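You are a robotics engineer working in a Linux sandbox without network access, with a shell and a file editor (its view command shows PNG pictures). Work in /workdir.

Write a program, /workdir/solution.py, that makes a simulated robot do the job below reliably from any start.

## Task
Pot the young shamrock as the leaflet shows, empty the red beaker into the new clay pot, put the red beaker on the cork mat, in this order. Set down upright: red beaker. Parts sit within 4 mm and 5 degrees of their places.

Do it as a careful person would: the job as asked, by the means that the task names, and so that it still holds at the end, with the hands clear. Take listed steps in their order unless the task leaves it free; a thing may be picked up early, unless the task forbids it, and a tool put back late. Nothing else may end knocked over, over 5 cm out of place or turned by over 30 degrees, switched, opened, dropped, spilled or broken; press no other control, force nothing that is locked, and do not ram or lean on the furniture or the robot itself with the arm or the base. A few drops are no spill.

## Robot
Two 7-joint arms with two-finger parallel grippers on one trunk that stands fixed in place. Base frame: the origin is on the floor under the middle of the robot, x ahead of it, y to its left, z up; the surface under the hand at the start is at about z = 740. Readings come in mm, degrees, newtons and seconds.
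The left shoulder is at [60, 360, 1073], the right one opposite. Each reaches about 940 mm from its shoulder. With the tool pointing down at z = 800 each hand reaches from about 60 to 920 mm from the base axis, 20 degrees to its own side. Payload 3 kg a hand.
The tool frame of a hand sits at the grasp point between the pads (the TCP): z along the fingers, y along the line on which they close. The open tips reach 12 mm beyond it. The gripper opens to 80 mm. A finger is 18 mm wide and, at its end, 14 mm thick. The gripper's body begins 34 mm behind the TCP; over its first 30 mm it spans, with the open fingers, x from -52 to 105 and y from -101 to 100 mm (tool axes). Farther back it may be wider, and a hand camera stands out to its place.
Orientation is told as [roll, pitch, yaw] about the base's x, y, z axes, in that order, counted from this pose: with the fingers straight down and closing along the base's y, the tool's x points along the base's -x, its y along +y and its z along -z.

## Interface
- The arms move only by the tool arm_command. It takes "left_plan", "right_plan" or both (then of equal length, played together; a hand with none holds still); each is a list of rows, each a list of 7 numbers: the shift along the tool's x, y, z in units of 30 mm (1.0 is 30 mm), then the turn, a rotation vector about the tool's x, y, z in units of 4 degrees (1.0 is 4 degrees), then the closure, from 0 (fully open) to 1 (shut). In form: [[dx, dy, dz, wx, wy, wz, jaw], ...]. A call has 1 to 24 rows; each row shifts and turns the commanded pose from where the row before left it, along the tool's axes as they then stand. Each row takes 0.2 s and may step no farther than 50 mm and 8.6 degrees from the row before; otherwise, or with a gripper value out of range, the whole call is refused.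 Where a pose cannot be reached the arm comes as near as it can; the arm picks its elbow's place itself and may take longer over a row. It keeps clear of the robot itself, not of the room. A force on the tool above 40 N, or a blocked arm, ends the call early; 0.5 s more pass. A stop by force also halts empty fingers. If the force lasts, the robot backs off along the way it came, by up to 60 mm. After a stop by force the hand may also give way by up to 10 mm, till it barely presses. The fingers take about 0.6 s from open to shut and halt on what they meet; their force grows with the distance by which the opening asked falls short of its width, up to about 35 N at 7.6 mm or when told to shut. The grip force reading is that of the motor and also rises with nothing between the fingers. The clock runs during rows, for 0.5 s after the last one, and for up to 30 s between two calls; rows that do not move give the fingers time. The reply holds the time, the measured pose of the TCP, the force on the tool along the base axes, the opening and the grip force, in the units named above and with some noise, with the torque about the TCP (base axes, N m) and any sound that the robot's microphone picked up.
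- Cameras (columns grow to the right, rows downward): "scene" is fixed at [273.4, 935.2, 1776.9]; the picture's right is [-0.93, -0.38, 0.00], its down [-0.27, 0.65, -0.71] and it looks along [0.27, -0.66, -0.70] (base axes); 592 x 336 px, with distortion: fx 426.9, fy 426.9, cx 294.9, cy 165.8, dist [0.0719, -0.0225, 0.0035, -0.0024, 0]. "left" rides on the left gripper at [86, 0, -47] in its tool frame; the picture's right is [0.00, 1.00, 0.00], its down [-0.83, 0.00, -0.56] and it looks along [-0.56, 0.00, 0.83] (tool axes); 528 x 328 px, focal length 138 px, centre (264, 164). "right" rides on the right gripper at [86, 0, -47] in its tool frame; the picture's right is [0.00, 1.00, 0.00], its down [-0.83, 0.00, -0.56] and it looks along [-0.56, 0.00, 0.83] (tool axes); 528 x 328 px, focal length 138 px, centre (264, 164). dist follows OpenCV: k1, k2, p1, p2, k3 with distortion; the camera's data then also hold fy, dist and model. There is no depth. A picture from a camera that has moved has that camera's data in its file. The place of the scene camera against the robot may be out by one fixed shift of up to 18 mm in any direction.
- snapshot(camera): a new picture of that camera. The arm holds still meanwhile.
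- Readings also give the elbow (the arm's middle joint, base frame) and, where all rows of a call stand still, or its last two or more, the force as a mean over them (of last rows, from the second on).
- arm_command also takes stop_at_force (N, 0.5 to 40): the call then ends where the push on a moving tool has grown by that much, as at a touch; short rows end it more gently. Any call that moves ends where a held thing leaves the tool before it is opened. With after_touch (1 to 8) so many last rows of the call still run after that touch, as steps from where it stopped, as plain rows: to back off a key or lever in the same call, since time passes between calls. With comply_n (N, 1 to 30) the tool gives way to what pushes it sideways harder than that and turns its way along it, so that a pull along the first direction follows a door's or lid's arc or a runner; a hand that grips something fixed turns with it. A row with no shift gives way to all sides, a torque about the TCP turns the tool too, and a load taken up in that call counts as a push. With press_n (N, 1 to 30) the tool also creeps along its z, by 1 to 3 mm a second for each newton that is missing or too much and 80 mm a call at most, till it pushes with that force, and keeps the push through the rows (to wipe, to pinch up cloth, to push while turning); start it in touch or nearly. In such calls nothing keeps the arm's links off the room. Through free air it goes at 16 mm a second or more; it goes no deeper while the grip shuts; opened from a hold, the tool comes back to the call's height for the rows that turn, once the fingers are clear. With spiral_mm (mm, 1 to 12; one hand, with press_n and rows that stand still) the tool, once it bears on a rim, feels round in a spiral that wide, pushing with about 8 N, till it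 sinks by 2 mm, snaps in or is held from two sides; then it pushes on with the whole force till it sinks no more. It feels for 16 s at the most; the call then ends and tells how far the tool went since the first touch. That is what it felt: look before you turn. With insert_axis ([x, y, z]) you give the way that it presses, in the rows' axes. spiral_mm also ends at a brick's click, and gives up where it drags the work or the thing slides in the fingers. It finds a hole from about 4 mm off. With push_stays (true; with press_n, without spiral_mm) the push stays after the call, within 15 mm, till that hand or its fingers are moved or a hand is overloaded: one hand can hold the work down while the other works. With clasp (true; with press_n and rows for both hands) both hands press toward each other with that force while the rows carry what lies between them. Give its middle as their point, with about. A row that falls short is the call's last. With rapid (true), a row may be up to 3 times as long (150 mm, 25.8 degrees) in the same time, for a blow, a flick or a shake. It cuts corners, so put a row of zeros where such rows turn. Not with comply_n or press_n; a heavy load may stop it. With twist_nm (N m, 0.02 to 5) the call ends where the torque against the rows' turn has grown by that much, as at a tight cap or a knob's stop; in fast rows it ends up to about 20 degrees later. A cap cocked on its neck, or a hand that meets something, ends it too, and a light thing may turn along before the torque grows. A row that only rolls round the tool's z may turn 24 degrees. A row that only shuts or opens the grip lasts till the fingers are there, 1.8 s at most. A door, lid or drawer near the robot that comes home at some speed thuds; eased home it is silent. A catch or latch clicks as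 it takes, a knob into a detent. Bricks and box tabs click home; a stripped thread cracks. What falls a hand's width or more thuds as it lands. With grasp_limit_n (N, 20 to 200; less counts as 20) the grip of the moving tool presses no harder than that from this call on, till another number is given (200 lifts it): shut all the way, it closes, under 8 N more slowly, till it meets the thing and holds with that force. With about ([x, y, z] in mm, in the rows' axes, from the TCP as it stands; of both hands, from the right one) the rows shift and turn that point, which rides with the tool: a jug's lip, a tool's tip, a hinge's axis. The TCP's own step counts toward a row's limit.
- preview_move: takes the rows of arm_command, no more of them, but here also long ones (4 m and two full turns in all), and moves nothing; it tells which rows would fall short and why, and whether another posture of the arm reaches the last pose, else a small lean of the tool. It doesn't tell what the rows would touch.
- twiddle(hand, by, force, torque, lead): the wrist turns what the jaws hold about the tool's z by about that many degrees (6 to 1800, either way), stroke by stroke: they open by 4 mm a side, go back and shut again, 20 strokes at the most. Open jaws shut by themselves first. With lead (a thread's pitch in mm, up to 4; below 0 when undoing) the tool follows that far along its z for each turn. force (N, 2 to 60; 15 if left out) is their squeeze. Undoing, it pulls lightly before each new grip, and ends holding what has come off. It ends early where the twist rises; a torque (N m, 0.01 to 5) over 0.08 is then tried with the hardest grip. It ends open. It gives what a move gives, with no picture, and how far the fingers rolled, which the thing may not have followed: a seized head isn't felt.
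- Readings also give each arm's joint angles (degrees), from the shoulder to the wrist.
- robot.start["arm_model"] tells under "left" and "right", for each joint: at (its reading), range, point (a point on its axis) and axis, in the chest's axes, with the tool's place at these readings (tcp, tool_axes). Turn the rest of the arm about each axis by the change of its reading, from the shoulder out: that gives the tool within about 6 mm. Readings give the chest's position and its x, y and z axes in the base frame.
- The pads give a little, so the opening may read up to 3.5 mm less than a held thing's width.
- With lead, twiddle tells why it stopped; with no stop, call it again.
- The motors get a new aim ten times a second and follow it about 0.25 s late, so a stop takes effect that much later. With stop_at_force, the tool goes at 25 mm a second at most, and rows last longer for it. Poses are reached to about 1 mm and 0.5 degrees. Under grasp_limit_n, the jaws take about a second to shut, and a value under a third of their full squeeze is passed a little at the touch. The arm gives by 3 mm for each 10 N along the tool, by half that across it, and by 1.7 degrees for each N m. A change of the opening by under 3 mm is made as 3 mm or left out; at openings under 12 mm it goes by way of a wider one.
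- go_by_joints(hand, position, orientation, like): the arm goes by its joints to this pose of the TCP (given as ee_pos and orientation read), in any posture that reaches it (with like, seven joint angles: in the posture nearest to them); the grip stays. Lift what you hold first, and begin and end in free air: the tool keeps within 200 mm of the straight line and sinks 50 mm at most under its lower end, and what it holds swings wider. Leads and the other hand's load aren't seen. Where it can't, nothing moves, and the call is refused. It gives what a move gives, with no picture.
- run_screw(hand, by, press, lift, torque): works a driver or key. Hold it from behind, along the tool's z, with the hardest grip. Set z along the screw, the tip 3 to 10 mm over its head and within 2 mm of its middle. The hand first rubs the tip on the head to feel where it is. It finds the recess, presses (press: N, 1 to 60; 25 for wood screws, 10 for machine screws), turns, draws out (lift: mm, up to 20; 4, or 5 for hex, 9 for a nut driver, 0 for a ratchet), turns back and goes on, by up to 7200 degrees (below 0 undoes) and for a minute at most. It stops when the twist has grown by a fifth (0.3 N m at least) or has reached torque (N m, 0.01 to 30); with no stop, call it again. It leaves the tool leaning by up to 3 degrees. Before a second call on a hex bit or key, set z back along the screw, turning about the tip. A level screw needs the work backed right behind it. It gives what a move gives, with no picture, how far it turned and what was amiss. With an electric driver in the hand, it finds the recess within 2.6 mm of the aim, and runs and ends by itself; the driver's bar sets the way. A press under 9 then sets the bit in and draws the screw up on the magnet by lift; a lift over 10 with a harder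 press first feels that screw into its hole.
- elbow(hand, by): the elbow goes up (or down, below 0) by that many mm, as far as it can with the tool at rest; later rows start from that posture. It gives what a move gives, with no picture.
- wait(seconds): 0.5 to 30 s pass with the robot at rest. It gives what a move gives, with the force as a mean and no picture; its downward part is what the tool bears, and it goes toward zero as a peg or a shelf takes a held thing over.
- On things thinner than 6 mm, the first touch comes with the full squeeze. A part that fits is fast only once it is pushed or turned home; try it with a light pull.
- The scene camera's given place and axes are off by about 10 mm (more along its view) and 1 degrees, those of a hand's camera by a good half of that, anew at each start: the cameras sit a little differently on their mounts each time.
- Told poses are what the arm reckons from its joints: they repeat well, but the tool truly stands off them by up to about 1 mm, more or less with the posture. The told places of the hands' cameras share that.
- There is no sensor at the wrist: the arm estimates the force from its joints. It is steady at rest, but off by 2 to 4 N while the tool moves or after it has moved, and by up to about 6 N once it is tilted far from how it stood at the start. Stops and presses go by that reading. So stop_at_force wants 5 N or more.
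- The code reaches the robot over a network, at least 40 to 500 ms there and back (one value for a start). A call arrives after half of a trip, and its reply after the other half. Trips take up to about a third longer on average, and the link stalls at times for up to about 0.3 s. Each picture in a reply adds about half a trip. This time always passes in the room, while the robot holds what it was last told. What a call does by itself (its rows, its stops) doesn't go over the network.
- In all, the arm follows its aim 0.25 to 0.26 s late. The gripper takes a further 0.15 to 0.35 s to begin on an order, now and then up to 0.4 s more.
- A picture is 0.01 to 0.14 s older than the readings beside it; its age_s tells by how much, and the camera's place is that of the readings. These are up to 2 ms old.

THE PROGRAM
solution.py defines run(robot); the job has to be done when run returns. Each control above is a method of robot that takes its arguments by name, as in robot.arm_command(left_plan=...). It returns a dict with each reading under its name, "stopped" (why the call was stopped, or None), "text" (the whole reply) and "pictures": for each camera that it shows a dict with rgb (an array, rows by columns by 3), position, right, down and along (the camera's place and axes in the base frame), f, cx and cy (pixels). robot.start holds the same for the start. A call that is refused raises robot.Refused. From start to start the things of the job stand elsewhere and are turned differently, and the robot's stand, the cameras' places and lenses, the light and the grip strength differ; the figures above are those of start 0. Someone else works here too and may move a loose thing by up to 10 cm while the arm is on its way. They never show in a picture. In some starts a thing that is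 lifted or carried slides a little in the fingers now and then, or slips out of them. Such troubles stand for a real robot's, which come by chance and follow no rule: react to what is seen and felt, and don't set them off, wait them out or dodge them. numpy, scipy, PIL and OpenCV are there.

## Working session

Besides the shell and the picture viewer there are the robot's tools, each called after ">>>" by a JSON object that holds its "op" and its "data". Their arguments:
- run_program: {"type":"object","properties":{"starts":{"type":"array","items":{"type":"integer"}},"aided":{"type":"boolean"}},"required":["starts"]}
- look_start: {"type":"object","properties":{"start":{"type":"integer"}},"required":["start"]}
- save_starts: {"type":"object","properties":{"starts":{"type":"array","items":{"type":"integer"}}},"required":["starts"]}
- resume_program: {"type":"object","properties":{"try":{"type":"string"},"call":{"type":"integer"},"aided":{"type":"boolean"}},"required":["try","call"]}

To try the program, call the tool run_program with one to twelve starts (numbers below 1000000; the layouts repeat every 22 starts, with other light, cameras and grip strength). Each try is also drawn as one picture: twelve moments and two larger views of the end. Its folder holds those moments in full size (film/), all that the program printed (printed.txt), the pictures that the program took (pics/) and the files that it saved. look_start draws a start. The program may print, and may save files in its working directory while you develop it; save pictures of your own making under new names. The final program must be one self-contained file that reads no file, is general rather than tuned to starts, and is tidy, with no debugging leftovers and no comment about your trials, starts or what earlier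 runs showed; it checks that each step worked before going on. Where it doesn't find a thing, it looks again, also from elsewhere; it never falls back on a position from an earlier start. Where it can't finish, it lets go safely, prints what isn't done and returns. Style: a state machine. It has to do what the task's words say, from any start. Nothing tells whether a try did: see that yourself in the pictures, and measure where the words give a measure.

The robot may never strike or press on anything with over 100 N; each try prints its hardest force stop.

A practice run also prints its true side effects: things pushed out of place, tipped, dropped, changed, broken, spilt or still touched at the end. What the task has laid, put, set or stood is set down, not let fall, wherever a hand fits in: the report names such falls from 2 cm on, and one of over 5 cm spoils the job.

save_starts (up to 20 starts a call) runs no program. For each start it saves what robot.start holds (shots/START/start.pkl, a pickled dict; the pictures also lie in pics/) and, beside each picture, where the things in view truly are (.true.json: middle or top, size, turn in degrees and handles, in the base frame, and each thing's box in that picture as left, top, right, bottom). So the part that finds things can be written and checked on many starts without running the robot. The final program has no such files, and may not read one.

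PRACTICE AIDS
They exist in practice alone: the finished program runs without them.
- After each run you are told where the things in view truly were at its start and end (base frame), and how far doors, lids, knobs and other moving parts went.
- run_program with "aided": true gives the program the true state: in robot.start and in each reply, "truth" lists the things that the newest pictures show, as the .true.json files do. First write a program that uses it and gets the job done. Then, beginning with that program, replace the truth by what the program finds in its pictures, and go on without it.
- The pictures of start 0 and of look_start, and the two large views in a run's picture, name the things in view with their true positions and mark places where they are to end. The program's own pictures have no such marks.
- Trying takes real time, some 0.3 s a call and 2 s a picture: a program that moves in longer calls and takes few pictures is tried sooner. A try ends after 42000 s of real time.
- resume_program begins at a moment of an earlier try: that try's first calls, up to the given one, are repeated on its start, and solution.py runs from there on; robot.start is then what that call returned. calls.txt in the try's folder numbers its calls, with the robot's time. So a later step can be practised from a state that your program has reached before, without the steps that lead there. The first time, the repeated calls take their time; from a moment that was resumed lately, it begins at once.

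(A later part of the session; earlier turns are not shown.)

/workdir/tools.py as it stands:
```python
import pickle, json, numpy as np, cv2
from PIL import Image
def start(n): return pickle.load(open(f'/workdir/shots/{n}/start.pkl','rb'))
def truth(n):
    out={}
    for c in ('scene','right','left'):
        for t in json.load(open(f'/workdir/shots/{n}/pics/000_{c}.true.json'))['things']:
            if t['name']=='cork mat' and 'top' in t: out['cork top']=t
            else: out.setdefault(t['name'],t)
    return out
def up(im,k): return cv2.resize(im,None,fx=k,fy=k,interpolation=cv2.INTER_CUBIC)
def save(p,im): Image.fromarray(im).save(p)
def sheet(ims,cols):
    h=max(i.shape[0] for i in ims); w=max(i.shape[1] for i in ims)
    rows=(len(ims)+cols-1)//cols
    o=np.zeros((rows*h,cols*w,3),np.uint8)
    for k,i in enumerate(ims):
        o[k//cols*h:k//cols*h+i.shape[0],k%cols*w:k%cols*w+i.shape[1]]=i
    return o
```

View /workdir/tmp/s0.png

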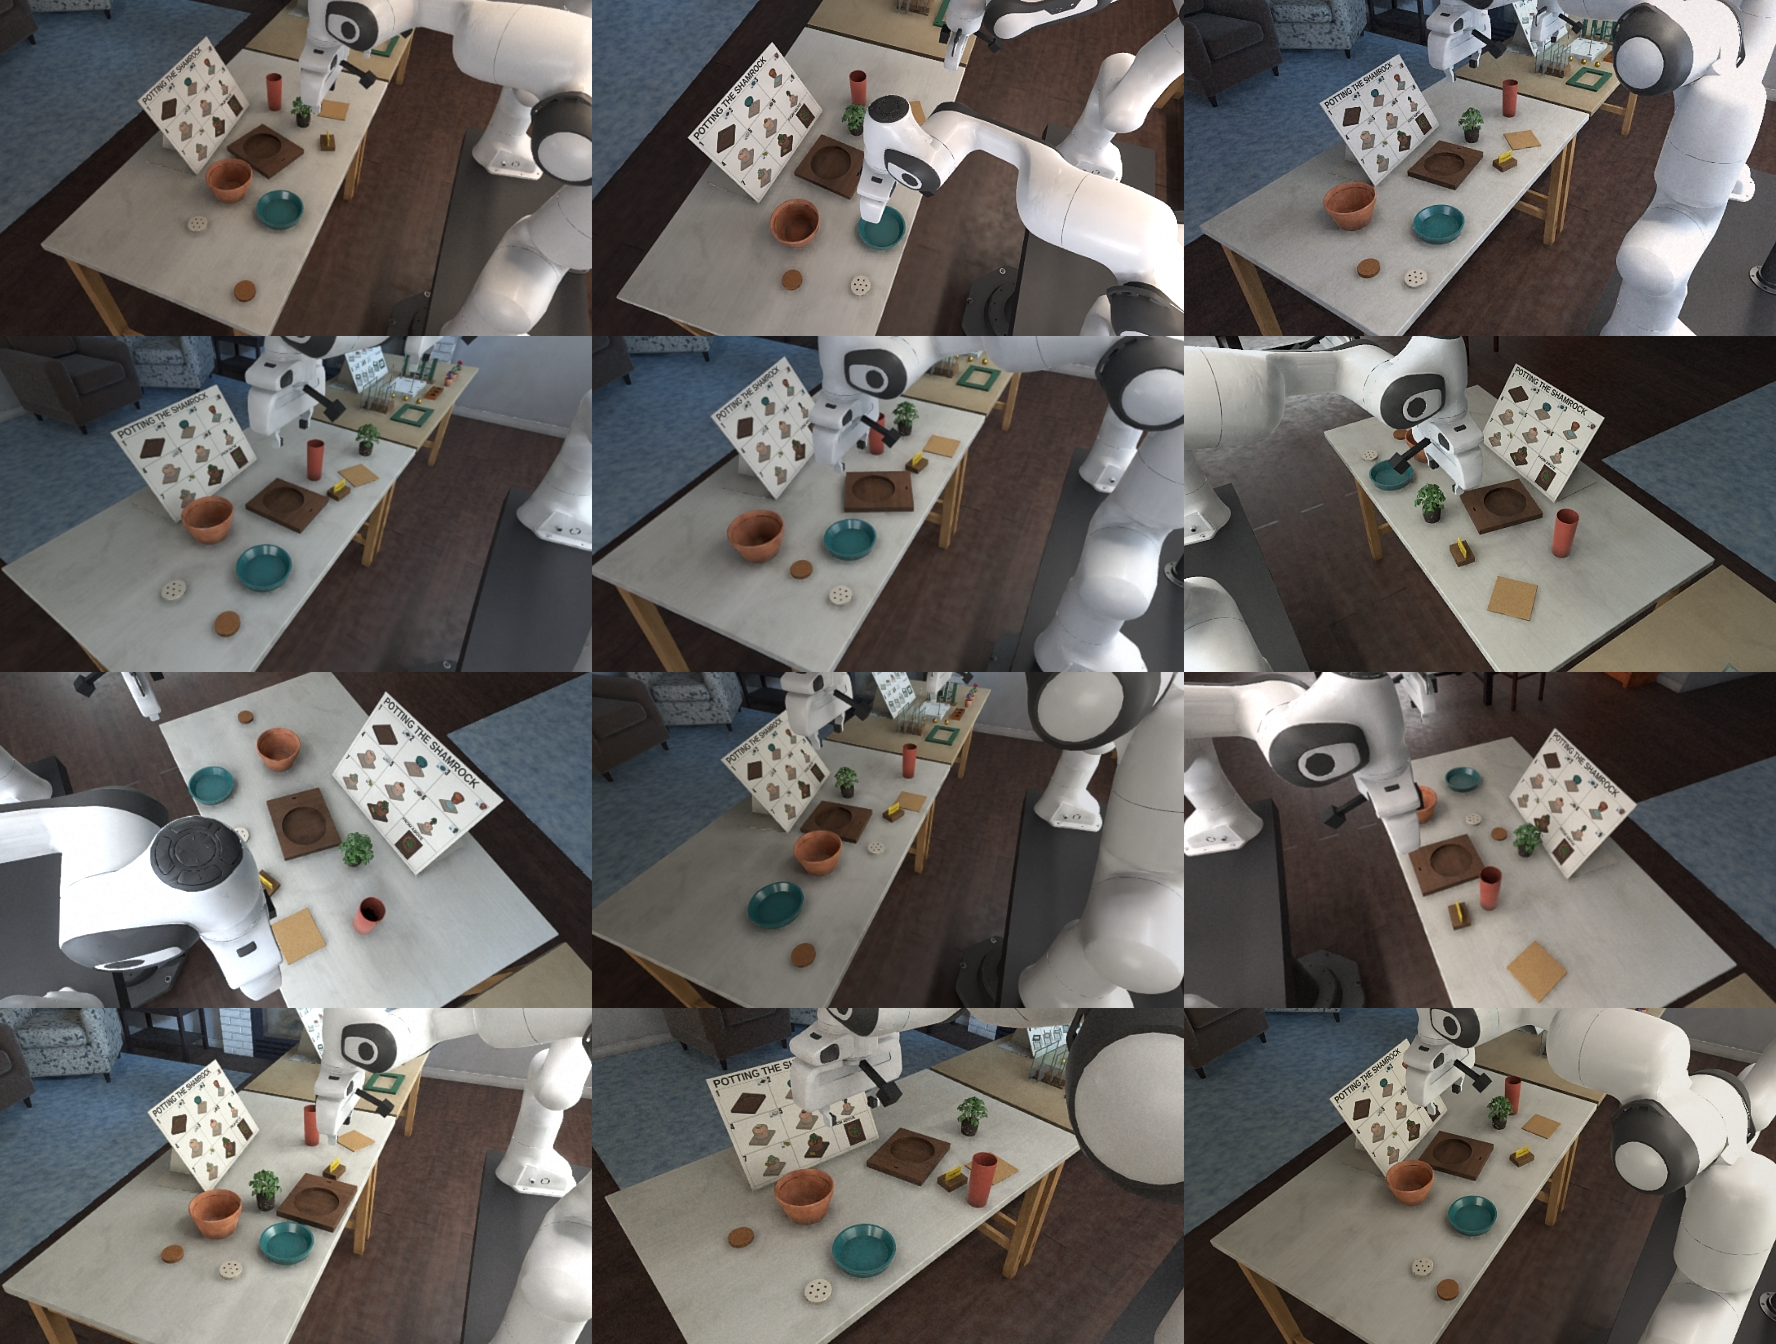

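View /workdir/tmp/r1.png

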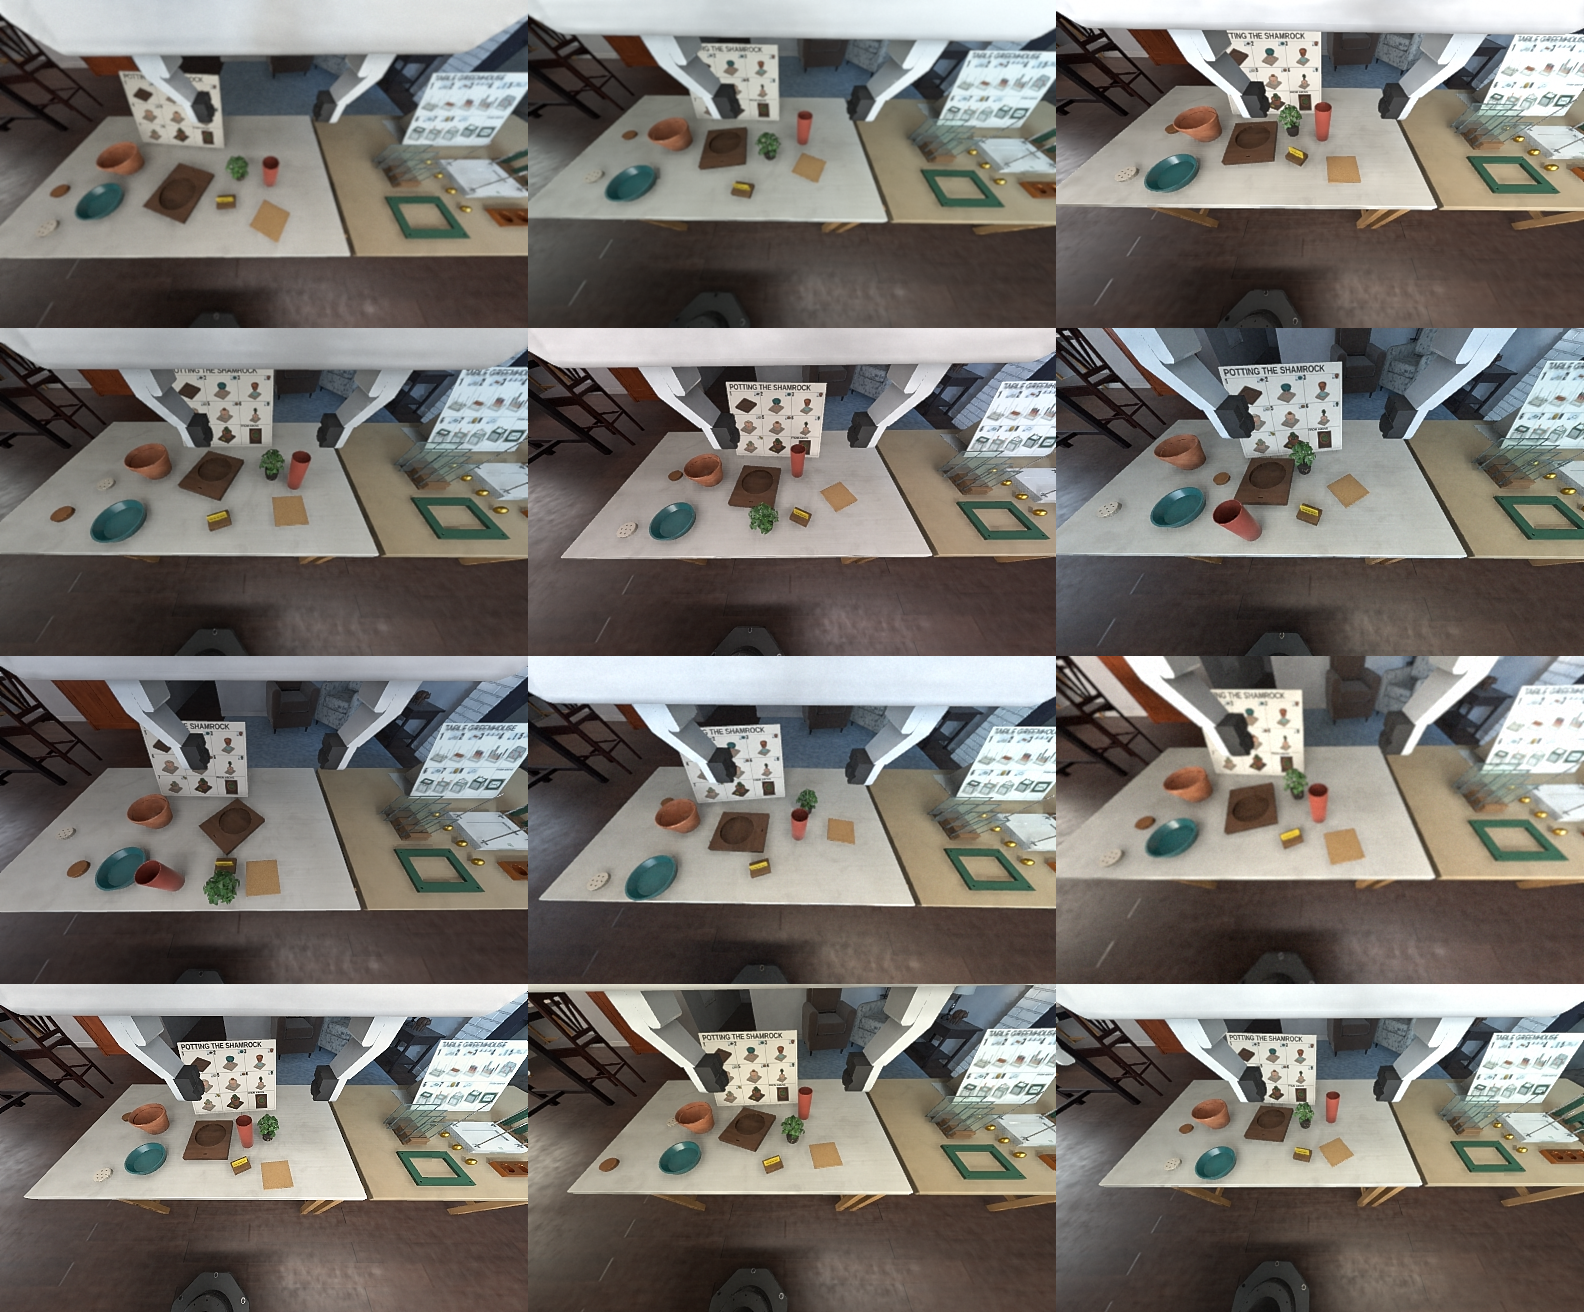

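```bash
cd /workdir; cat >> tools.py <<'E'
def ray(p,u,v):
    x=(u-p['cx'])/p['f']; y=(v-p['cy'])/p.get('fy',p['f'])
    if 'dist' in p and p['dist'] is not None:
        q=cv2.undistortPoints(np.array([[[x,y]]],float),np.eye(3),np.array(p['dist'],float))[0,0]; x,y=q
    return np.array(p['right'])*x+np.array(p['down'])*y+np.array(p['along'])
def hit(p,u,v,z):
    d=ray(p,u,v); o=np.array(p['position']); return o+d*(z-o[2])/d[2]
def tri(obs):
    A=np.zeros((3,3)); b=np.zeros(3)
    for p,u,v in obs:
        d=ray(p,u,v); d/=np.linalg.norm(d); M=np.eye(3)-np.outer(d,d); A+=M; b+=M@np.array(p['position'])
    return np.linalg.solve(A,b)
def pic(path):
    p=json.load(open(path[:-4]+'.json')); p['rgb']=np.array(Image.open(path).convert('RGB')); return p
E
python3 -c "
from tools import *
s=start(0); r=s['pictures']['right']; c=s['pictures']['scene']
f=lambda u,v:(528-u/3,328-v/3)
for a,b in [((533,358),(590,522)),((808,355),(748,318)),((466,104),(414,302)),((808,102),(620,110))]:
    print(tri([(r,*f(*a)),(c,b[0]/3,b[1]/3)]))
for a in [(0,670),(1218,678),(1030,280),(372,277)]: print(hit(r,*f(*a),740))
for n in range(26):
    s=start(n); print(n,[(k,p['rgb'].shape[:2],p['f'],p.get('dist')) for k,p in s['pictures'].items() if k!='scene'], s['pictures']['scene']['position'], s['chest position'])
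"
```

```text
[953.83091373 139.61736757 754.74810077]
[ 968.9132232  -276.38799062  745.63104493]
[1103.34469412  140.88501211 1010.39117026]
[1112.92722323 -272.76620161 1011.02609732]
[516.75733686 501.07626601 740.        ]
[ 510.2260976  -655.46116473  740.        ]
[1206.38585336 -702.4376929   740.        ]
[1216.80331689  545.55371734  740.        ]
0 [('right', (328, 528), 138.4, None), ('left', (328, 528), 138.4, None)] [ 273.4  935.2 1776.9] [-0.1, -0.1, 1072.9]
1 [('right', (328, 528), 138.4, None), ('left', (328, 528), 138.4, None)] [ 420.6  644.3 1947.7] [0.1, -0.0, 1072.9]
2 [('right', (328, 528), 138.4, None), ('left', (328, 528), 138.4, None)] [  48.1 1008.8 1629.9] [0.1, -0.1, 1073.1]
3 [('right', (328, 528), 138.4, None), ('left', (328, 528), 138.4, None)] [ 255.6  681.6 1437.1] [0.1, -0.1, 1073.0]
4 [('right', (328, 528), 138.4, None), ('left', (328, 528), 138.4, None)] [ 183.7 1004.3 1646.4] [-0.1, 0.1, 1073.0]
5 [('right', (328, 528), 138.4, None), ('left', (328, 528), 138.4, None)] [ 175.5 -889.2 1718.3] [0.1, 0.0, 1072.9]
6 [('right', (328, 528), 138.4, None), ('left', (328, 528), 138.4, None)] [ 513.3 -594.  1678. ] [0.1, -0.0, 1073.0]
7 [('right', (328, 528), 138.4, None), ('left', (328, 528), 138.4, None)] [ 296.5  770.9 1470.4] [0.1, -0.0, 1073.0]
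8 [('right', (328, 528), 138.4, None), ('left', (328, 528), 138.4, None)] [ 456.1 -717.  1599.4] [-0.2, 0.2, 1073.0]
9 [('right', (328, 528), 138.4, None), ('left', (328, 528), 138.4, None)] [ 241.   996.4 1588. ] [-0.1, 0.1, 1073.1]
10 [('right', (328, 528), 138.4, None), ('left', (328, 528), 138.4, None)] [ 140.7  641.2 1481.3] [-0.1, -0.0, 1073.0]
11 [('right', (328, 528), 138.4, None), ('left', (328, 528), 138.4, None)] [ 176.8  871.9 1738.8] [0.0, 0.1, 1073.1]
12 [('right', (328, 528), 138.4, None), ('left', (328, 528), 138.4, None)] [ 511.6  859.6 1471.8] [-0.1, -0.1, 1073.0]
13 [('right', (328, 528), 138.4, None), ('left', (328, 528), 138.4, None)] [ 529.5 -362.6 1840.9] [-0.1, -0.0, 1073.3]
14 [('right', (328, 528), 138.4, None), ('left', (328, 528), 138.4, None)] [ 435.4 -823.7 1866.5] [-0.1, -0.0, 1073.1]
15 [('right', (328, 528), 138.4, None), ('left', (328, 528), 138.4, None)] [ 555.2 -334.5 1754.6] [-0.0, 0.1, 1073.0]
16 [('right', (328, 528), 138.4, None), ('left', (328, 528), 138.4, None)] [ 498.5 -111.2 1886.9] [0.1, -0.0, 1073.0]
17 [('right', (328, 528), 138.4, None), ('left', (328, 528), 138.4, None)] [ 564.6 -583.6 1593.1] [0.1, 0.2, 1073.2]
18 [('right', (328, 528), 138.4, None), ('left', (328, 528), 138.4, None)] [ 182.2  633.1 1502.2] [-0.0, -0.1, 1073.0]
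19 [('right', (328, 528), 138.4, None), ('left', (328, 528), 138.4, None)] [ 173.9  636.8 1592.5] [0.2, 0.2, 1072.9]
20 [('right', (328, 528), 138.4, None), ('left', (328, 528), 138.4, None)] [ 367.3  799.5 1378. ] [0.1, -0.1, 1073.0]
21 [('right', (328, 528), 138.4, None), ('left', (328, 528), 138.4, None)] [ 474.4 -217.8 1850.9] [-0.0, -0.0, 1073.2]
22 [('right', (328, 528), 138.4, None), ('left', (328, 528), 138.4, None)] [ 285.3  709.  1440.7] [-0.1, 0.0, 1072.9]
23 [('right', (328, 528), 138.4, None), ('left', (328, 528), 138.4, None)] [ 455.5 -782.7 1381.9] [-0.0, -0.1, 1073.0]
24 [('right', (328, 528), 138.4, None), ('left', (328, 528), 138.4, None)] [  13.  -709.9 2313.3] [0.1, -0.0, 1072.8]
25 [('right', (328, 528), 138.4, None), ('left', (328, 528), 138.4, None)] [ 387.7  770.5 1436.2] [0.2, 0.2, 1073.0]
```

```bash
cd /workdir; cat > lib0.py <<'E'
import numpy as np, pickle
from scipy.spatial.transform import Rotation as Rot
R0=np.diag([-1.,1,-1])
def ori(r=0,p=0,y=0): return Rot.from_euler('xyz',[r,p,y],degrees=True).as_matrix()@R0
class A:
    def __init__(s,robot):
        s.r=robot; s.last=robot.start; s.jaw={'left':0.,'right':0.}
        for h in s.jaw:
            o=s.last[h+'_opening']; s.jaw[h]=0. if o>79 else 1.
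        s.n=0
    def pose(s,h): return np.array(s.last[h+'_ee_pos'],float), ori(*s.last[h+'_orientation'])
    def rows(s,h,p1,R1,step=35,turn=7,n=None):
        p0,Ra=s.pose(h); p1=np.array(p1,float)
        w=Rot.from_matrix(Ra.T@R1).as_rotvec()
        n=n or int(max(1,np.ceil(np.linalg.norm(p1-p0)/step),np.ceil(np.degrees(np.linalg.norm(w))/turn)))
        out=[]; R=Ra
        for i in range(n):
            out.append(list(R.T@(p1-p0)/n/30)+list(np.degrees(w)/n/4)+[s.jaw[h]])
            R=R@Rot.from_rotvec(w/n).as_matrix()
        return [[float(x) for x in r] for r in out]
    def call(s,h,rows,**k):
        s.last=s.r.arm_command(**{h+'_plan':rows},**k); return s.last
    def move(s,h,p1,R1,step=35,turn=7,**k):
        rows=s.rows(h,p1,R1,step,turn)
        for i in range(0,len(rows),24):
            r=s.call(h,rows[i:i+24],**k)
            if r['stopped']: break
        p,R=s.pose(h)
        print(h,'->',np.round(p1,1),'err',np.round(p-p1,1),round(np.degrees(Rot.from_matrix(R.T@R1).magnitude()),2),r['stopped'],'F',r[h+'_contact_force'],'open',r[h+'_opening'],'q',r[h+'_joint angles'])
        return r
    def grip(s,h,mm,**k):
        s.jaw[h]=float(1-mm/80)
        r=s.call(h,[[0]*6+[s.jaw[h]]],**k)
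        print(h,'grip',mm,r[h+'_opening'],r[h+'_grasp_force'],r[h+'_contact_force'],r['stopped']); return r
    def snap(s,c,name=None):
        r=s.r.snapshot(camera=c); p=r['pictures'][c]
        if name: pickle.dump(dict(pic=p,reading={k:v for k,v in r.items() if k!='pictures'}),open(name+'.pkl','wb'))
        return p
    def look(s,h,target,dist,R,name=None):
        cam=np.array(target,float)-R@np.array([-.5633,0,.8262])*dist
        s.move(h,cam-R@np.array([86,0,-47.]),R); return s.snap(h,name)
E
cat lib0.py > solution.py; cat >> solution.py <<'E'
def run(robot):
    a=A(robot)
    a.move('left',[480,400,1150],ori())
    print(a.last['text']); print(list(a.last.keys()), list(a.last['pictures'].keys()))
    R=ori(0,-26,0)
    up=np.array([.49,0,.87]); c=np.array([1035,-68,880.])
    a.look('right',c+up*30,300,R,'leaf_all')
    for i,dv in enumerate((85,0,-85)):
        for j,dy in enumerate((138,0,-138)):
            a.look('right',c+up*(dv+0)+[0,dy,0],170,ori(0,-20,0) ,f'leaf_{i}{j}')
    a.move('right',[700,-200,1050],ori())
    print(robot.preview_move(right_plan=[[0,0,1,0,0,0,0],[-20,0,0,0,0,0,0]])['text'])
E
```

```text
(no output)
```

>>> {"op": "run_program", "data": {"starts": [0], "aided": true}}

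```text
start 0: the program ran to its end; ended at 16 s after 23 calls; force stops 0; side effects: none; picture: runs/003_start0/film.png
truly, at the start (base frame, mm): wooden pot stand middle [799.0, -62.0, 750.0], turned -110.0 degrees; yellow name label middle [611.0, -185.0, 769.0], turned -66.0 degrees; glazed saucer middle [638.0, 170.0, 753.0], turned -9.0 degrees; new clay pot middle [815.0, 155.0, 783.0], turned -90.0 degrees; drainage disc middle [842.0, 308.0, 746.0], turned -101.0 degrees; coir disc middle [613.0, 445.0, 747.0], turned 102.0 degrees; young shamrock middle [736.0, -259.0, 763.0], turned -36.0 degrees; red beaker middle [878.0, -312.0, 810.0], turned -62.0 degrees; cork mat top [658.0, -388.0, 745.0], turned 8.0 degrees; fourth young leaf tuft middle [711.0, -267.0, 836.0], turned to 0.0 degrees (shut -45.0, open 60.0); third young leaf tuft middle [720.0, -239.0, 838.0], turned to 0.0 degrees (shut -45.0, open 60.0); fifth young leaf tuft middle [735.0, -287.0, 834.0], turned to 0.0 degrees (shut -45.0, open 60.0); second young leaf tuft middle [752.0, -237.0, 834.0], turned to 0.0 degrees (shut -45.0, open 60.0); first young leaf tuft middle [764.0, -270.0, 830.0], turned to 0.0 degrees (shut -45.0, open 60.0); little label block middle [611.0, -185.0, 750.0], turned -66.0 degrees; cork mat middle [658.0, -388.0, 743.0], turned 8.0 degrees
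truly, at the end (base frame, mm): wooden pot stand middle [799.0, -62.0, 750.0], turned -110.0 degrees; yellow name label middle [611.0, -185.0, 769.0], turned -66.0 degrees; glazed saucer middle [638.0, 170.0, 753.0], turned -9.0 degrees; new clay pot middle [815.0, 155.0, 783.0], turned -90.0 degrees; drainage disc middle [842.0, 308.0, 746.0], turned -101.0 degrees; coir disc middle [613.0, 445.0, 747.0], turned 102.0 degrees; young shamrock middle [736.0, -259.0, 763.0], turned -36.0 degrees; red beaker middle [878.0, -312.0, 810.0], turned -62.0 degrees; cork mat top [658.0, -388.0, 745.0], turned 8.0 degrees; third young leaf tuft middle [720.0, -239.0, 838.0], turned to 0.0 degrees (shut -45.0, open 60.0); fourth young leaf tuft middle [711.0, -267.0, 836.0], turned to 0.0 degrees (shut -45.0, open 60.0); second young leaf tuft middle [752.0, -237.0, 834.0], turned to 0.0 degrees (shut -45.0, open 60.0); fifth young leaf tuft middle [735.0, -287.0, 834.0], turned to 0.0 degrees (shut -45.0, open 60.0); first young leaf tuft middle [764.0, -270.0, 830.0], turned to 0.0 degrees (shut -45.0, open 60.0); little label block middle [611.0, -185.0, 750.0], turned -66.0 degrees; cork mat middle [658.0, -388.0, 743.0], turned 8.0 degrees
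truly, parts that move: fourth young leaf tuft turns from -45 (shut) to 60 (open) degrees: 0 at the start, 0 to 0 on the way, 0 at the end; third young leaf tuft turns from -45 (shut) to 60 (open) degrees: 0 at the start, 0 to 0 on the way, 0 at the end; fifth young leaf tuft turns from -45 (shut) to 60 (open) degrees: 0 at the start, 0 to 0 on the way, 0 at the end; second young leaf tuft turns from -45 (shut) to 60 (open) degrees: 0 at the start, 0 to 0 on the way, 0 at the end; first young leaf tuft turns from -45 (shut) to 60 (open) degrees: 0 at the start, 0 to 0 on the way, 0 at the end
.0, 0.1, -0.8]
right_wrist_torque: [0.01, 0.14, 0.02]
right_opening: 80.1
right_grasp_force: 0.1
right_joint angles: [5.7, -14.9, 6.7, 128.4, 1.9, 66.4, 11.4]
right_elbow: [57.1, -350.8, 1399.0]
left joints allow a turn about the tool's z of: [260.0, -130.0]
chest position: [-0.1, -0.3, 1072.9]
chest axes: [[1.0, 0.0, 0.0], [0.0, 1.0, 0.0002], [0.0, -0.0002, 1.0]]
['stopped', 'text', 'time_s', 'left_ee_pos', 'left_orientation', 'left_contact_force', 'left_wrist_torque', 'left_opening', 'left_grasp_force', 'left_joint angles', 'left_elbow', 'right_ee_pos', 'right_orientation', 'right_contact_force', 'right_wrist_torque', 'right_opening', 'right_grasp_force', 'right_joint angles', 'right_elbow', "left joints allow a turn about the tool's z of", 'chest position', 'chest axes', 'truth', 'pictures'] []
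right -> [ 887.1  -68.  1050.3] err [-4.3 -1.4 -0.2] 0.34 None F [-1.4, -1.6, -1.7] open 80.1 q [20.0, 64.6, 4.1, 27.7, -14.1, 64.1, 24.8]
right -> [1035.5   70.  1038.4] err [-153.1 -139.4   12.5] 5.8 None F [-1.1, -1.5, -1.1] open 80.1 q [19.9, 64.4, 4.2, 27.8, -14.1, 64.0, 24.4]
right -> [1035.5  -68.  1038.4] err [-153.    -1.8   11.5] 5.7 None F [-1.8, -0.7, -1.2] open 80.1 q [19.9, 64.4, 4.2, 28.0, -14.1, 63.9, 24.4]
right -> [1035.5 -206.  1038.4] err [-152.2  134.9   11.8] 5.8 None F [-0.6, -0.1, -0.5] open 80.1 q [20.2, 63.7, 2.7, 29.2, -12.7, 63.3, 24.1]
right -> [993.9  70.  964.5] err [-110.7 -140.7   84.8] 5.7 None F [-0.7, -0.1, -0.8] open 80.1 q [20.2, 63.8, 2.7, 29.3, -12.7, 63.2, 24.1]
right -> [993.9 -68.  964.5] err [-110.5   -3.8   84. ] 5.7 None F [-1.2, -0.3, -0.6] open 80.1 q [20.1, 63.5, 2.8, 29.9, -12.7, 62.9, 24.1]
right -> [ 993.9 -206.   964.5] err [-108.4  130.8   80.6] 5.6 None F [0.8, -0.9, -0.9] open 80.1 q [20.0, 66.7, 2.9, 24.5, -12.5, 65.0, 23.4]
right -> [952.2  70.  890.5] err [ -67.  -144.1  153.6] 5.6 None F [-0.4, -0.5, 0.4] open 80.1 q [20.0, 65.6, 2.6, 26.7, -12.5, 64.0, 23.7]
right -> [952.2 -68.  890.5] err [-66.2  -6.1 149.3] 5.7 None F [-1.4, -0.7, 0.4] open 80.1 q [19.8, 64.6, 3.1, 29.1, -13.0, 62.5, 24.0]
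right -> [ 952.2 -206.   890.5] err [-57.3 109.2 123.6] 4.5 None F [-2.4, -0.1, 0.3] open 80.1 q [18.9, 67.1, 0.0, 28.0, -8.7, 61.9, 21.4]
right -> [ 700 -200 1050] err [-0.3  0.4 -0.8] 0.55 None F [0.3, 0.2, -1.1] open 80.1 q [6.8, 20.4, 8.3, 94.4, -2.7, 65.1, 15.9]
right hand would fall short: row 2 (row 2: the arm is stretched; short by 465.0 mm and 0.0 degrees; no clear posture reaches the last pose from here)
```

```bash
cd /workdir; ls runs/003_start0 runs/003_start0/pics | head -60; cat runs/003_start0/calls.txt | cut -c1-200 | head -8; python3 -c "
from tools import *
d=pickle.load(open('runs/003_start0/leaf_all.pkl','rb'))
save('tmp/a.png',up(d['pic']['rgb'][::-1,::-1][30:280,100:430],5))
print(d['reading']['text'])
"
```

```text
runs/003_start0:
calls.txt
film
film.png
leaf_00.pkl
leaf_01.pkl
leaf_02.pkl
leaf_10.pkl
leaf_11.pkl
leaf_12.pkl
leaf_20.pkl
leaf_21.pkl
leaf_22.pkl
leaf_all.pkl
pics
printed.txt
solution.py

runs/003_start0/pics:
000_left.json
000_left.png
000_right.json
000_right.png
000_scene.json
000_scene.png
004_right.json
004_right.png
006_right.json
006_right.png
008_right.json
008_right.png
010_right.json
010_right.png
012_right.json
012_right.png
014_right.json
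014_right.png
017_right.json
017_right.png
019_right.json
019_right.png
021_right.json
021_right.png
023_right.json
023_right.png
1 2.1 s arm_command
2 5.4 s arm_command
3 5.5 s snapshot
4 6.2 s arm_command
5 6.3 s snapshot
6 7.1 s arm_command
7 7.1 s snapshot
8 7.9 s arm_command
taken
```

View /workdir/tmp/a.png

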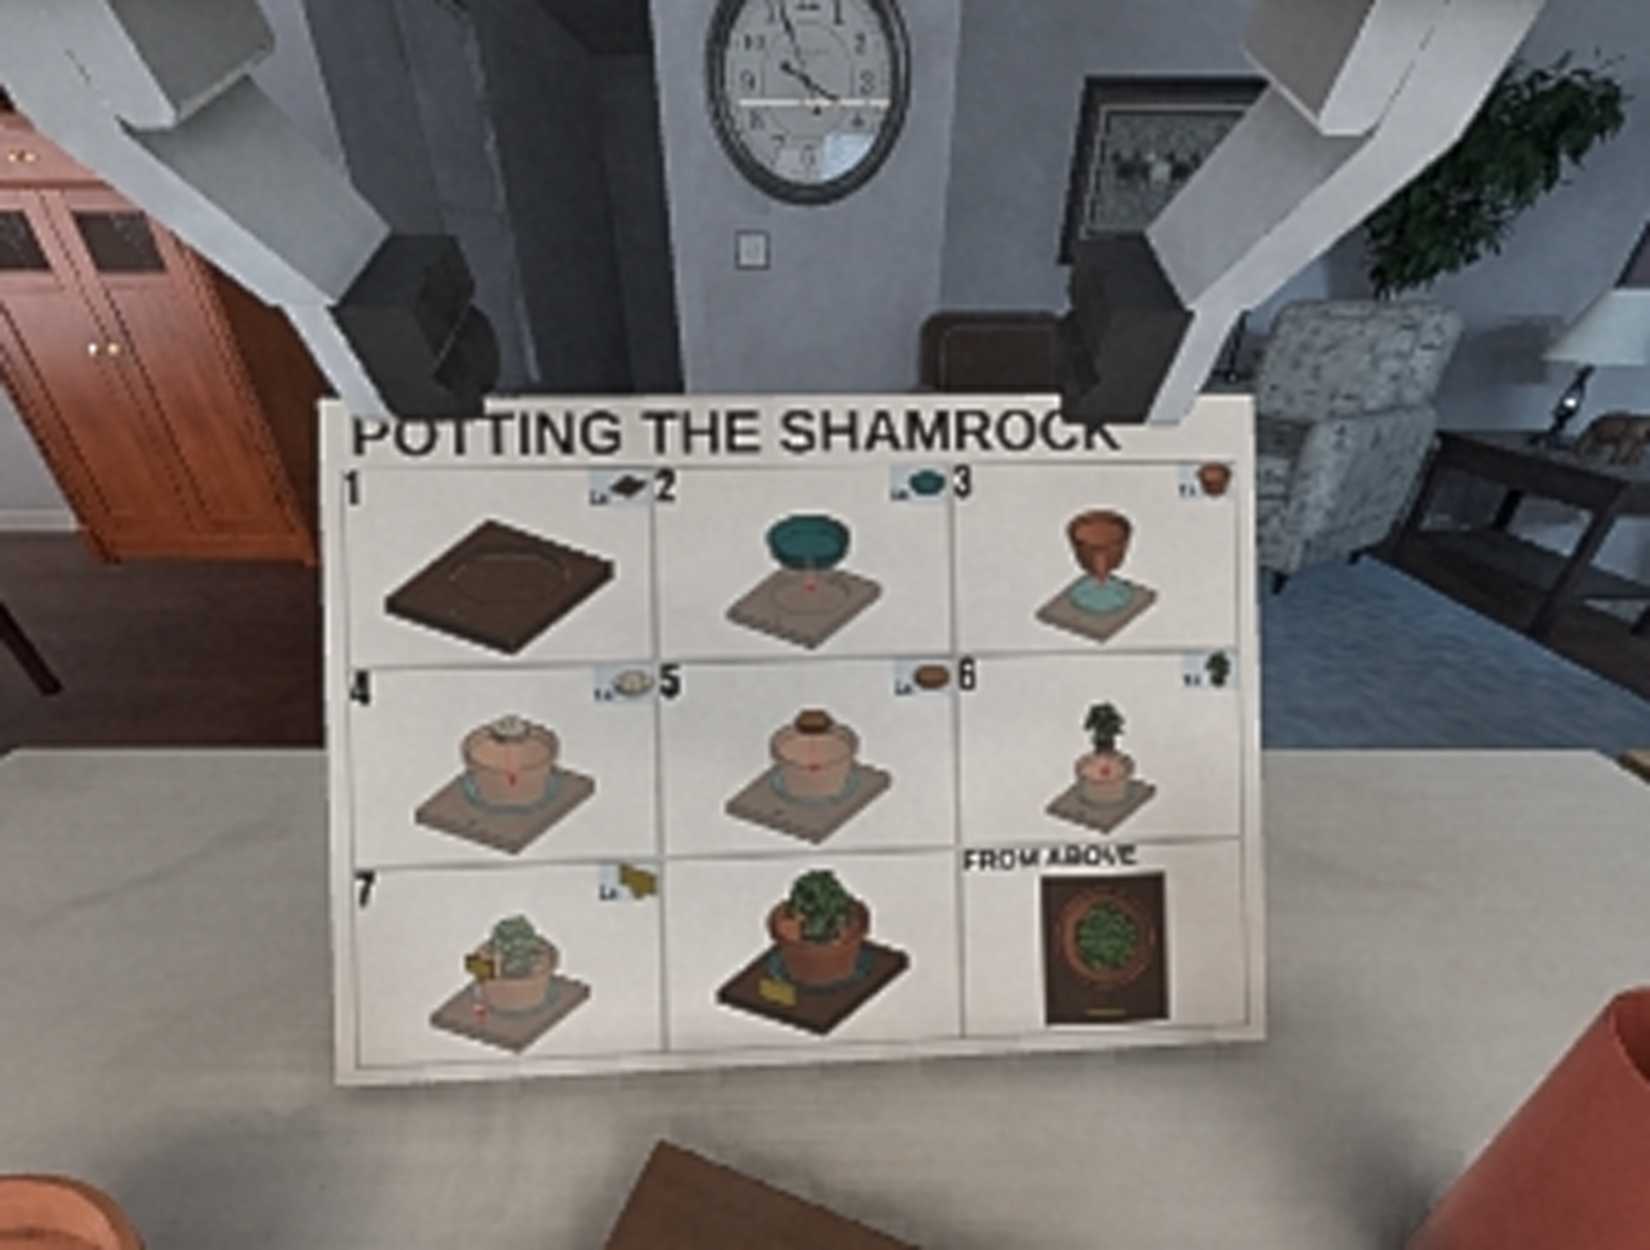

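```bash
cd /workdir; cat lib0.py > solution.py; cat >> solution.py <<'E'
def run(robot):
    a=A(robot)
    a.move('right',[520,-450,1100],ori())
    def v(h,p,R,n): a.move(h,p,R); a.snap(h,n)
    v('left',[620,170,900],ori(),'x')
    v('left',[640,170,800],ori(),'saucer_top')
    v('left',[560,170,810],ori(0,-20,0),'saucer_side0')
    v('left',[545,170,790],ori(0,-35,0),'saucer_side')
    v('left',[620,170,900],ori(0,-10,0),'x')
    v('left',[700,155,830],ori(0,-35,0),'pot_side')
    v('left',[700,155,900],ori(0,-10,0),'x')
    v('left',[815,155,860],ori(0,0,0),'pot_top')
    v('left',[842,308,860],ori(0,0,0),'x')
    v('left',[842,308,790],ori(0,0,0),'drain_top')
    v('left',[800,330,780],ori(0,-35,0),'drain_side')
    v('left',[613,445,860],ori(0,0,0),'x')
    v('left',[613,445,790],ori(0,0,0),'coir_top')
    v('left',[575,445,780],ori(0,-35,0),'coir_side')
    v('left',[500,445,1050],ori(0,0,0),'x')
    v('right',[600,-185,950],ori(0,0,24),'x')
    v('right',[611,-185,820],ori(0,0,24),'label_top')
    v('right',[570,-203,810],ori(0,-35,24),'label_side')
    v('right',[600,-259,900],ori(0,-10,0),'x')
    v('right',[650,-290,830],ori(0,-35,15),'plant_side')
    v('right',[650,-290,920],ori(0,-10,0),'x')
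    v('right',[750,-259,920],ori(0,0,0),'plant_top')
    v('right',[800,-312,960],ori(0,0,0),'x')
    v('right',[855,-312,930],ori(0,0,0),'beaker_top')
    v('right',[760,-62,960],ori(0,-5,0),'x')
    v('right',[790,-62,830],ori(0,-5,0),'stand_top')
    v('right',[730,-35,800],ori(0,0,-20),'slot')
    v('right',[700,-100,1000],ori(0,0,0),'x')
E
```

```text
(no output)
```

>>> {"op": "run_program", "data": {"starts": [0]}}

```text
start 0: the program ran to its end; ended at 52 s after 57 calls; force stops 0; side effects: none; picture: runs/004_start0/film.png
truly, at the start (base frame, mm): wooden pot stand middle [799.0, -62.0, 750.0], turned -110.0 degrees; yellow name label middle [611.0, -185.0, 769.0], turned -66.0 degrees; glazed saucer middle [638.0, 170.0, 753.0], turned -9.0 degrees; new clay pot middle [815.0, 155.0, 783.0], turned -90.0 degrees; drainage disc middle [842.0, 308.0, 746.0], turned -101.0 degrees; coir disc middle [613.0, 445.0, 747.0], turned 102.0 degrees; young shamrock middle [736.0, -259.0, 763.0], turned -36.0 degrees; red beaker middle [878.0, -312.0, 810.0], turned -62.0 degrees; cork mat top [658.0, -388.0, 745.0], turned 8.0 degrees; fourth young leaf tuft middle [711.0, -267.0, 836.0], turned to 0.0 degrees (shut -45.0, open 60.0); third young leaf tuft middle [720.0, -239.0, 838.0], turned to 0.0 degrees (shut -45.0, open 60.0); fifth young leaf tuft middle [735.0, -287.0, 834.0], turned to 0.0 degrees (shut -45.0, open 60.0); second young leaf tuft middle [752.0, -237.0, 834.0], turned to 0.0 degrees (shut -45.0, open 60.0); first young leaf tuft middle [764.0, -270.0, 830.0], turned to 0.0 degrees (shut -45.0, open 60.0); little label block middle [611.0, -185.0, 750.0], turned -66.0 degrees; cork mat middle [658.0, -388.0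, 743.0], turned 8.0 degrees
truly, at the end (base frame, mm): wooden pot stand middle [720.0, -42.0, 750.0], turned -110.0 degrees; yellow name label middle [611.0, -185.0, 769.0], turned -66.0 degrees; glazed saucer middle [638.0, 170.0, 753.0], turned -9.0 degrees; new clay pot middle [812.0, 141.0, 783.0], turned -70.0 degrees; drainage disc middle [842.0, 308.0, 746.0], turned -101.0 degrees; coir disc middle [613.0, 445.0, 747.0], turned 102.0 degrees; young shamrock middle [736.0, -259.0, 763.0], turned -36.0 degrees; red beaker middle [878.0, -312.0, 810.0], turned -62.0 degrees; cork mat top [658.0, -388.0, 745.0], turned 8.0 degrees; third young leaf tuft middle [720.0, -239.0, 838.0], turned to 0.0 degrees (shut -45.0, open 60.0); second young leaf tuft middle [752.0, -237.0, 834.0], turned to 0.0 degrees (shut -45.0, open 60.0); fourth young leaf tuft middle [711.0, -267.0, 836.0], turned to 0.0 degrees (shut -45.0, open 60.0); first young leaf tuft middle [764.0, -270.0, 830.0], turned to 0.0 degrees (shut -45.0, open 60.0); fifth young leaf tuft middle [735.0, -287.0, 834.0], turned to 0.0 degrees (shut -45.0, open 60.0); little label block middle [611.0, -185.0, 750.0], turned -66.0 degrees; cork mat middle [658.0, -388.0, 743.0], turned 8.0 degrees
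truly, parts that move: fourth young leaf tuft turns from -45 (shut) to 60 (open) degrees: 0 at the start, 0 to 0 on the way, 0 at the end; third young leaf tuft turns from -45 (shut) to 60 (open) degrees: 0 at the start, 0 to 0 on the way, 0 at the end; fifth young leaf tuft turns from -45 (shut) to 60 (open) degrees: 0 at the start, 0 to 0 on the way, 0 at the end; second young leaf tuft turns from -45 (shut) to 60 (open) degrees: 0 at the start, 0 to 0 on the way, 0 at the end; first young leaf tuft turns from -45 (shut) to 60 (open) degrees: 0 at the start, 0 to 0 on the way, 0 at the end
1 q [2.3, 59.9, 2.6, 55.9, -2.3, 64.0, 4.7]
left -> [842 308 790] err [0.3 0.6 1.6] 0.14 None F [-0.4, 2.4, 6.8] open 80.1 q [2.5, 67.0, 2.4, 53.3, -2.4, 59.8, 4.6]
left -> [800 330 780] err [-0.5  1.2 -1.6] 0.51 None F [-0.3, 1.2, 0.6] open 80.1 q [3.6, 52.2, -2.4, 100.5, -5.6, -7.6, 8.7]
left -> [613 445 860] err [ 0.3 -1.8  0.1] 0.85 None F [1.2, -0.2, -1.5] open 80.1 q [-13.6, 20.7, 5.1, 125.5, -4.7, 33.8, -5.3]
left -> [613 445 790] err [-0.1  0.5  0.1] 0.17 None F [1.5, -0.6, -1.4] open 80.1 q [-13.7, 30.0, 4.5, 124.0, -4.9, 26.3, -5.3]
left -> [575 445 780] err [ 0.1 -0.4  0.7] 0.22 None F [0.7, -0.2, -2.2] open 80.1 q [36.5, 36.5, -38.9, 130.8, 136.6, 23.4, -123.4]
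left -> [ 500  445 1050] err [ 1.3 -0.1 -0.4] 0.24 None F [0.5, 0.4, -1.3] open 80.1 q [39.9, -23.1, -48.0, 138.0, -19.7, 59.7, 4.5]
right -> [ 600 -185  950] err [-0.1  0.2  0.3] 0.25 None F [-0.7, -0.5, 0.2] open 80.1 q [11.0, 12.1, 7.1, 122.0, -2.3, 46.1, -4.6]
right -> [ 611 -185  820] err [0.3 0.2 0.9] 0.14 None F [-1.2, -1.1, 1.6] open 80.1 q [11.8, 28.1, 5.6, 120.9, -5.1, 31.2, -3.0]
right -> [ 570 -203  810] err [-0.7  0.4 -0.6] 0.37 None F [-1.5, 0.0, 0.7] open 80.1 q [7.5, 30.4, 6.9, 145.2, -5.6, -30.0, -5.5]
right -> [ 600 -259  900] err [ 0.5 -0.8 -0.1] 0.36 None F [-0.1, 0.3, 0.4] open 80.1 q [18.6, 12.4, -7.8, 134.2, 0.0, 23.9, 11.2]
right -> [ 650 -290  830] err [ 0.2 -0.3 -0.5] 0.43 None F [-0.3, 0.1, -0.4] open 80.1 q [-8.9, 31.8, 14.4, 135.5, -1.0, -21.0, -13.0]
right -> [ 650 -290  920] err [0.8 0.6 0.1] 0.26 None F [-0.6, -0.1, -0.3] open 80.1 q [14.4, 16.1, -7.4, 124.8, 1.9, 29.5, 5.7]
right -> [ 750 -259  920] err [-0.2  0.4 -0.1] 0.54 None F [-1.3, -0.5, 0.0] open 80.1 q [13.0, 35.5, -5.6, 90.0, 3.8, 55.0, 6.5]
right -> [ 800 -312  960] err [-0.1 -0.4  0.1] 0.33 None F [-1.7, -0.4, -0.6] open 80.1 q [8.0, 41.4, -6.1, 74.1, 4.5, 64.5, 1.3]
right -> [ 855 -312  930] err [0.2 0.7 1.2] 0.24 None F [-1.8, -0.3, -0.1] open 80.1 q [5.9, 61.0, -5.4, 43.6, 4.7, 75.5, 2.0]
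right -> [760 -62 960] err [ 0.3 -1.2 -0.6] 0.22 None F [-0.5, 1.0, 1.0] open 80.1 q [26.0, 42.7, -3.9, 72.9, 1.0, 60.1, 22.8]
right -> [790 -62 830] err [-0.1  0.7  0.4] 0.22 None F [-1.4, 0.0, 0.2] open 80.1 q [24.6, 59.8, -3.3, 61.9, 1.3, 53.9, 22.3]
right -> [730 -35 800] err [ 0.1 -0.5 -0.2] 0.1 None F [0.0, -1.7, 0.4] open 80.1 q [29.7, 55.4, -5.4, 73.9, 5.6, 50.9, 43.1]
right -> [ 700 -100 1000] err [-0.2  0.2 -0.6] 0.37 None F [-1.2, -1.0, 0.1] open 80.1 q [26.6, 28.8, -5.4, 88.8, 2.6, 62.6, 20.5]
```

```bash
cd /workdir; head -12 runs/004_start0/printed.txt; cat >> tools.py <<'E'
def pk(run,n): return pickle.load(open(f'/workdir/runs/{run}/{n}.pkl','rb'))['pic']
E
python3 -c "
from tools import *
r='004_start0'
f=lambda n:up(pk(r,n)['rgb'][::-1,::-1][20:,84:444],2)
save('tmp/a.png',sheet([f(n) for n in 'saucer_top saucer_side pot_side pot_top drain_top coir_side'.split()],3))
save('tmp/b.png',sheet([f(n) for n in 'label_top label_side plant_side plant_top beaker_top slot'.split()],3))
"
```

```text
right -> [ 520 -450 1100] err [-0.6  0.1 -0.3] 0.14 None F [-1.0, 0.7, -0.4] open 80.1 q [-3.5, -15.0, -7.2, 130.6, -1.9, 64.3, -9.7]
left -> [620 170 900] err [ 0.1 -0.2  1. ] 0.0 None F [1.8, 1.5, -0.5] open 80.1 q [15.2, 20.4, 3.7, 118.1, -1.9, 41.5, 20.0]
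left -> [640 170 800] err [-0.4  0.6 -0.6] 0.0 None F [0.6, 0.0, -1.1] open 80.1 q [15.3, 34.5, 2.8, 113.2, -2.9, 32.3, 20.1]
left -> [560 170 810] err [-0.1 -0.3 -0.7] 0.27 None F [1.1, -0.1, -0.9] open 80.1 q [40.7, 25.8, -20.4, 139.8, -16.6, -2.6, 40.4]
left -> [545 170 790] err [-0.2  0.1  0.6] 0.29 None F [1.0, -1.0, -2.5] open 80.1 q [64.7, 40.1, -38.8, 145.5, -5.6, -27.8, 44.7]
left -> [620 170 900] err [1.  0.6 0.3] 0.16 None F [0.4, -0.1, -0.6] open 80.1 q [21.4, 17.9, -2.5, 125.4, -5.3, 27.2, 23.7]
left -> [700 155 830] err [-0.4 -1.  -0.3] 0.22 None F [0.6, -0.2, -2.0] open 80.1 q [41.8, 40.4, -26.5, 118.4, -17.6, -8.3, 44.0]
left -> [700 155 900] err [-0.1  0.5  0. ] 0.26 None F [1.5, -0.6, -0.8] open 80.1 q [16.1, 29.1, 2.2, 107.0, -7.6, 34.8, 23.6]
left -> [815 155 860] err [-1.2  0.   0.1] 0.14 None F [0.6, -0.1, -2.1] open 80.1 q [13.1, 59.0, 3.7, 57.6, -3.4, 63.5, 16.6]
left -> [842 308 860] err [ 1.2 -0.4  0.9] 0.3 None F [1.4, 0.7, -1.8] open 80.1 q [2.3, 59.9, 2.6, 55.9, -2.3, 64.0, 4.7]
left -> [842 308 790] err [0.3 0.6 1.6] 0.14 None F [-0.4, 2.4, 6.8] open 80.1 q [2.5, 67.0, 2.4, 53.3, -2.4, 59.8, 4.6]
left -> [800 330 780] err [-0.5  1.2 -1.6] 0.51 None F [-0.3, 1.2, 0.6] open 80.1 q [3.6, 52.2, -2.4, 100.5, -5.6, -7.6, 8.7]
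```

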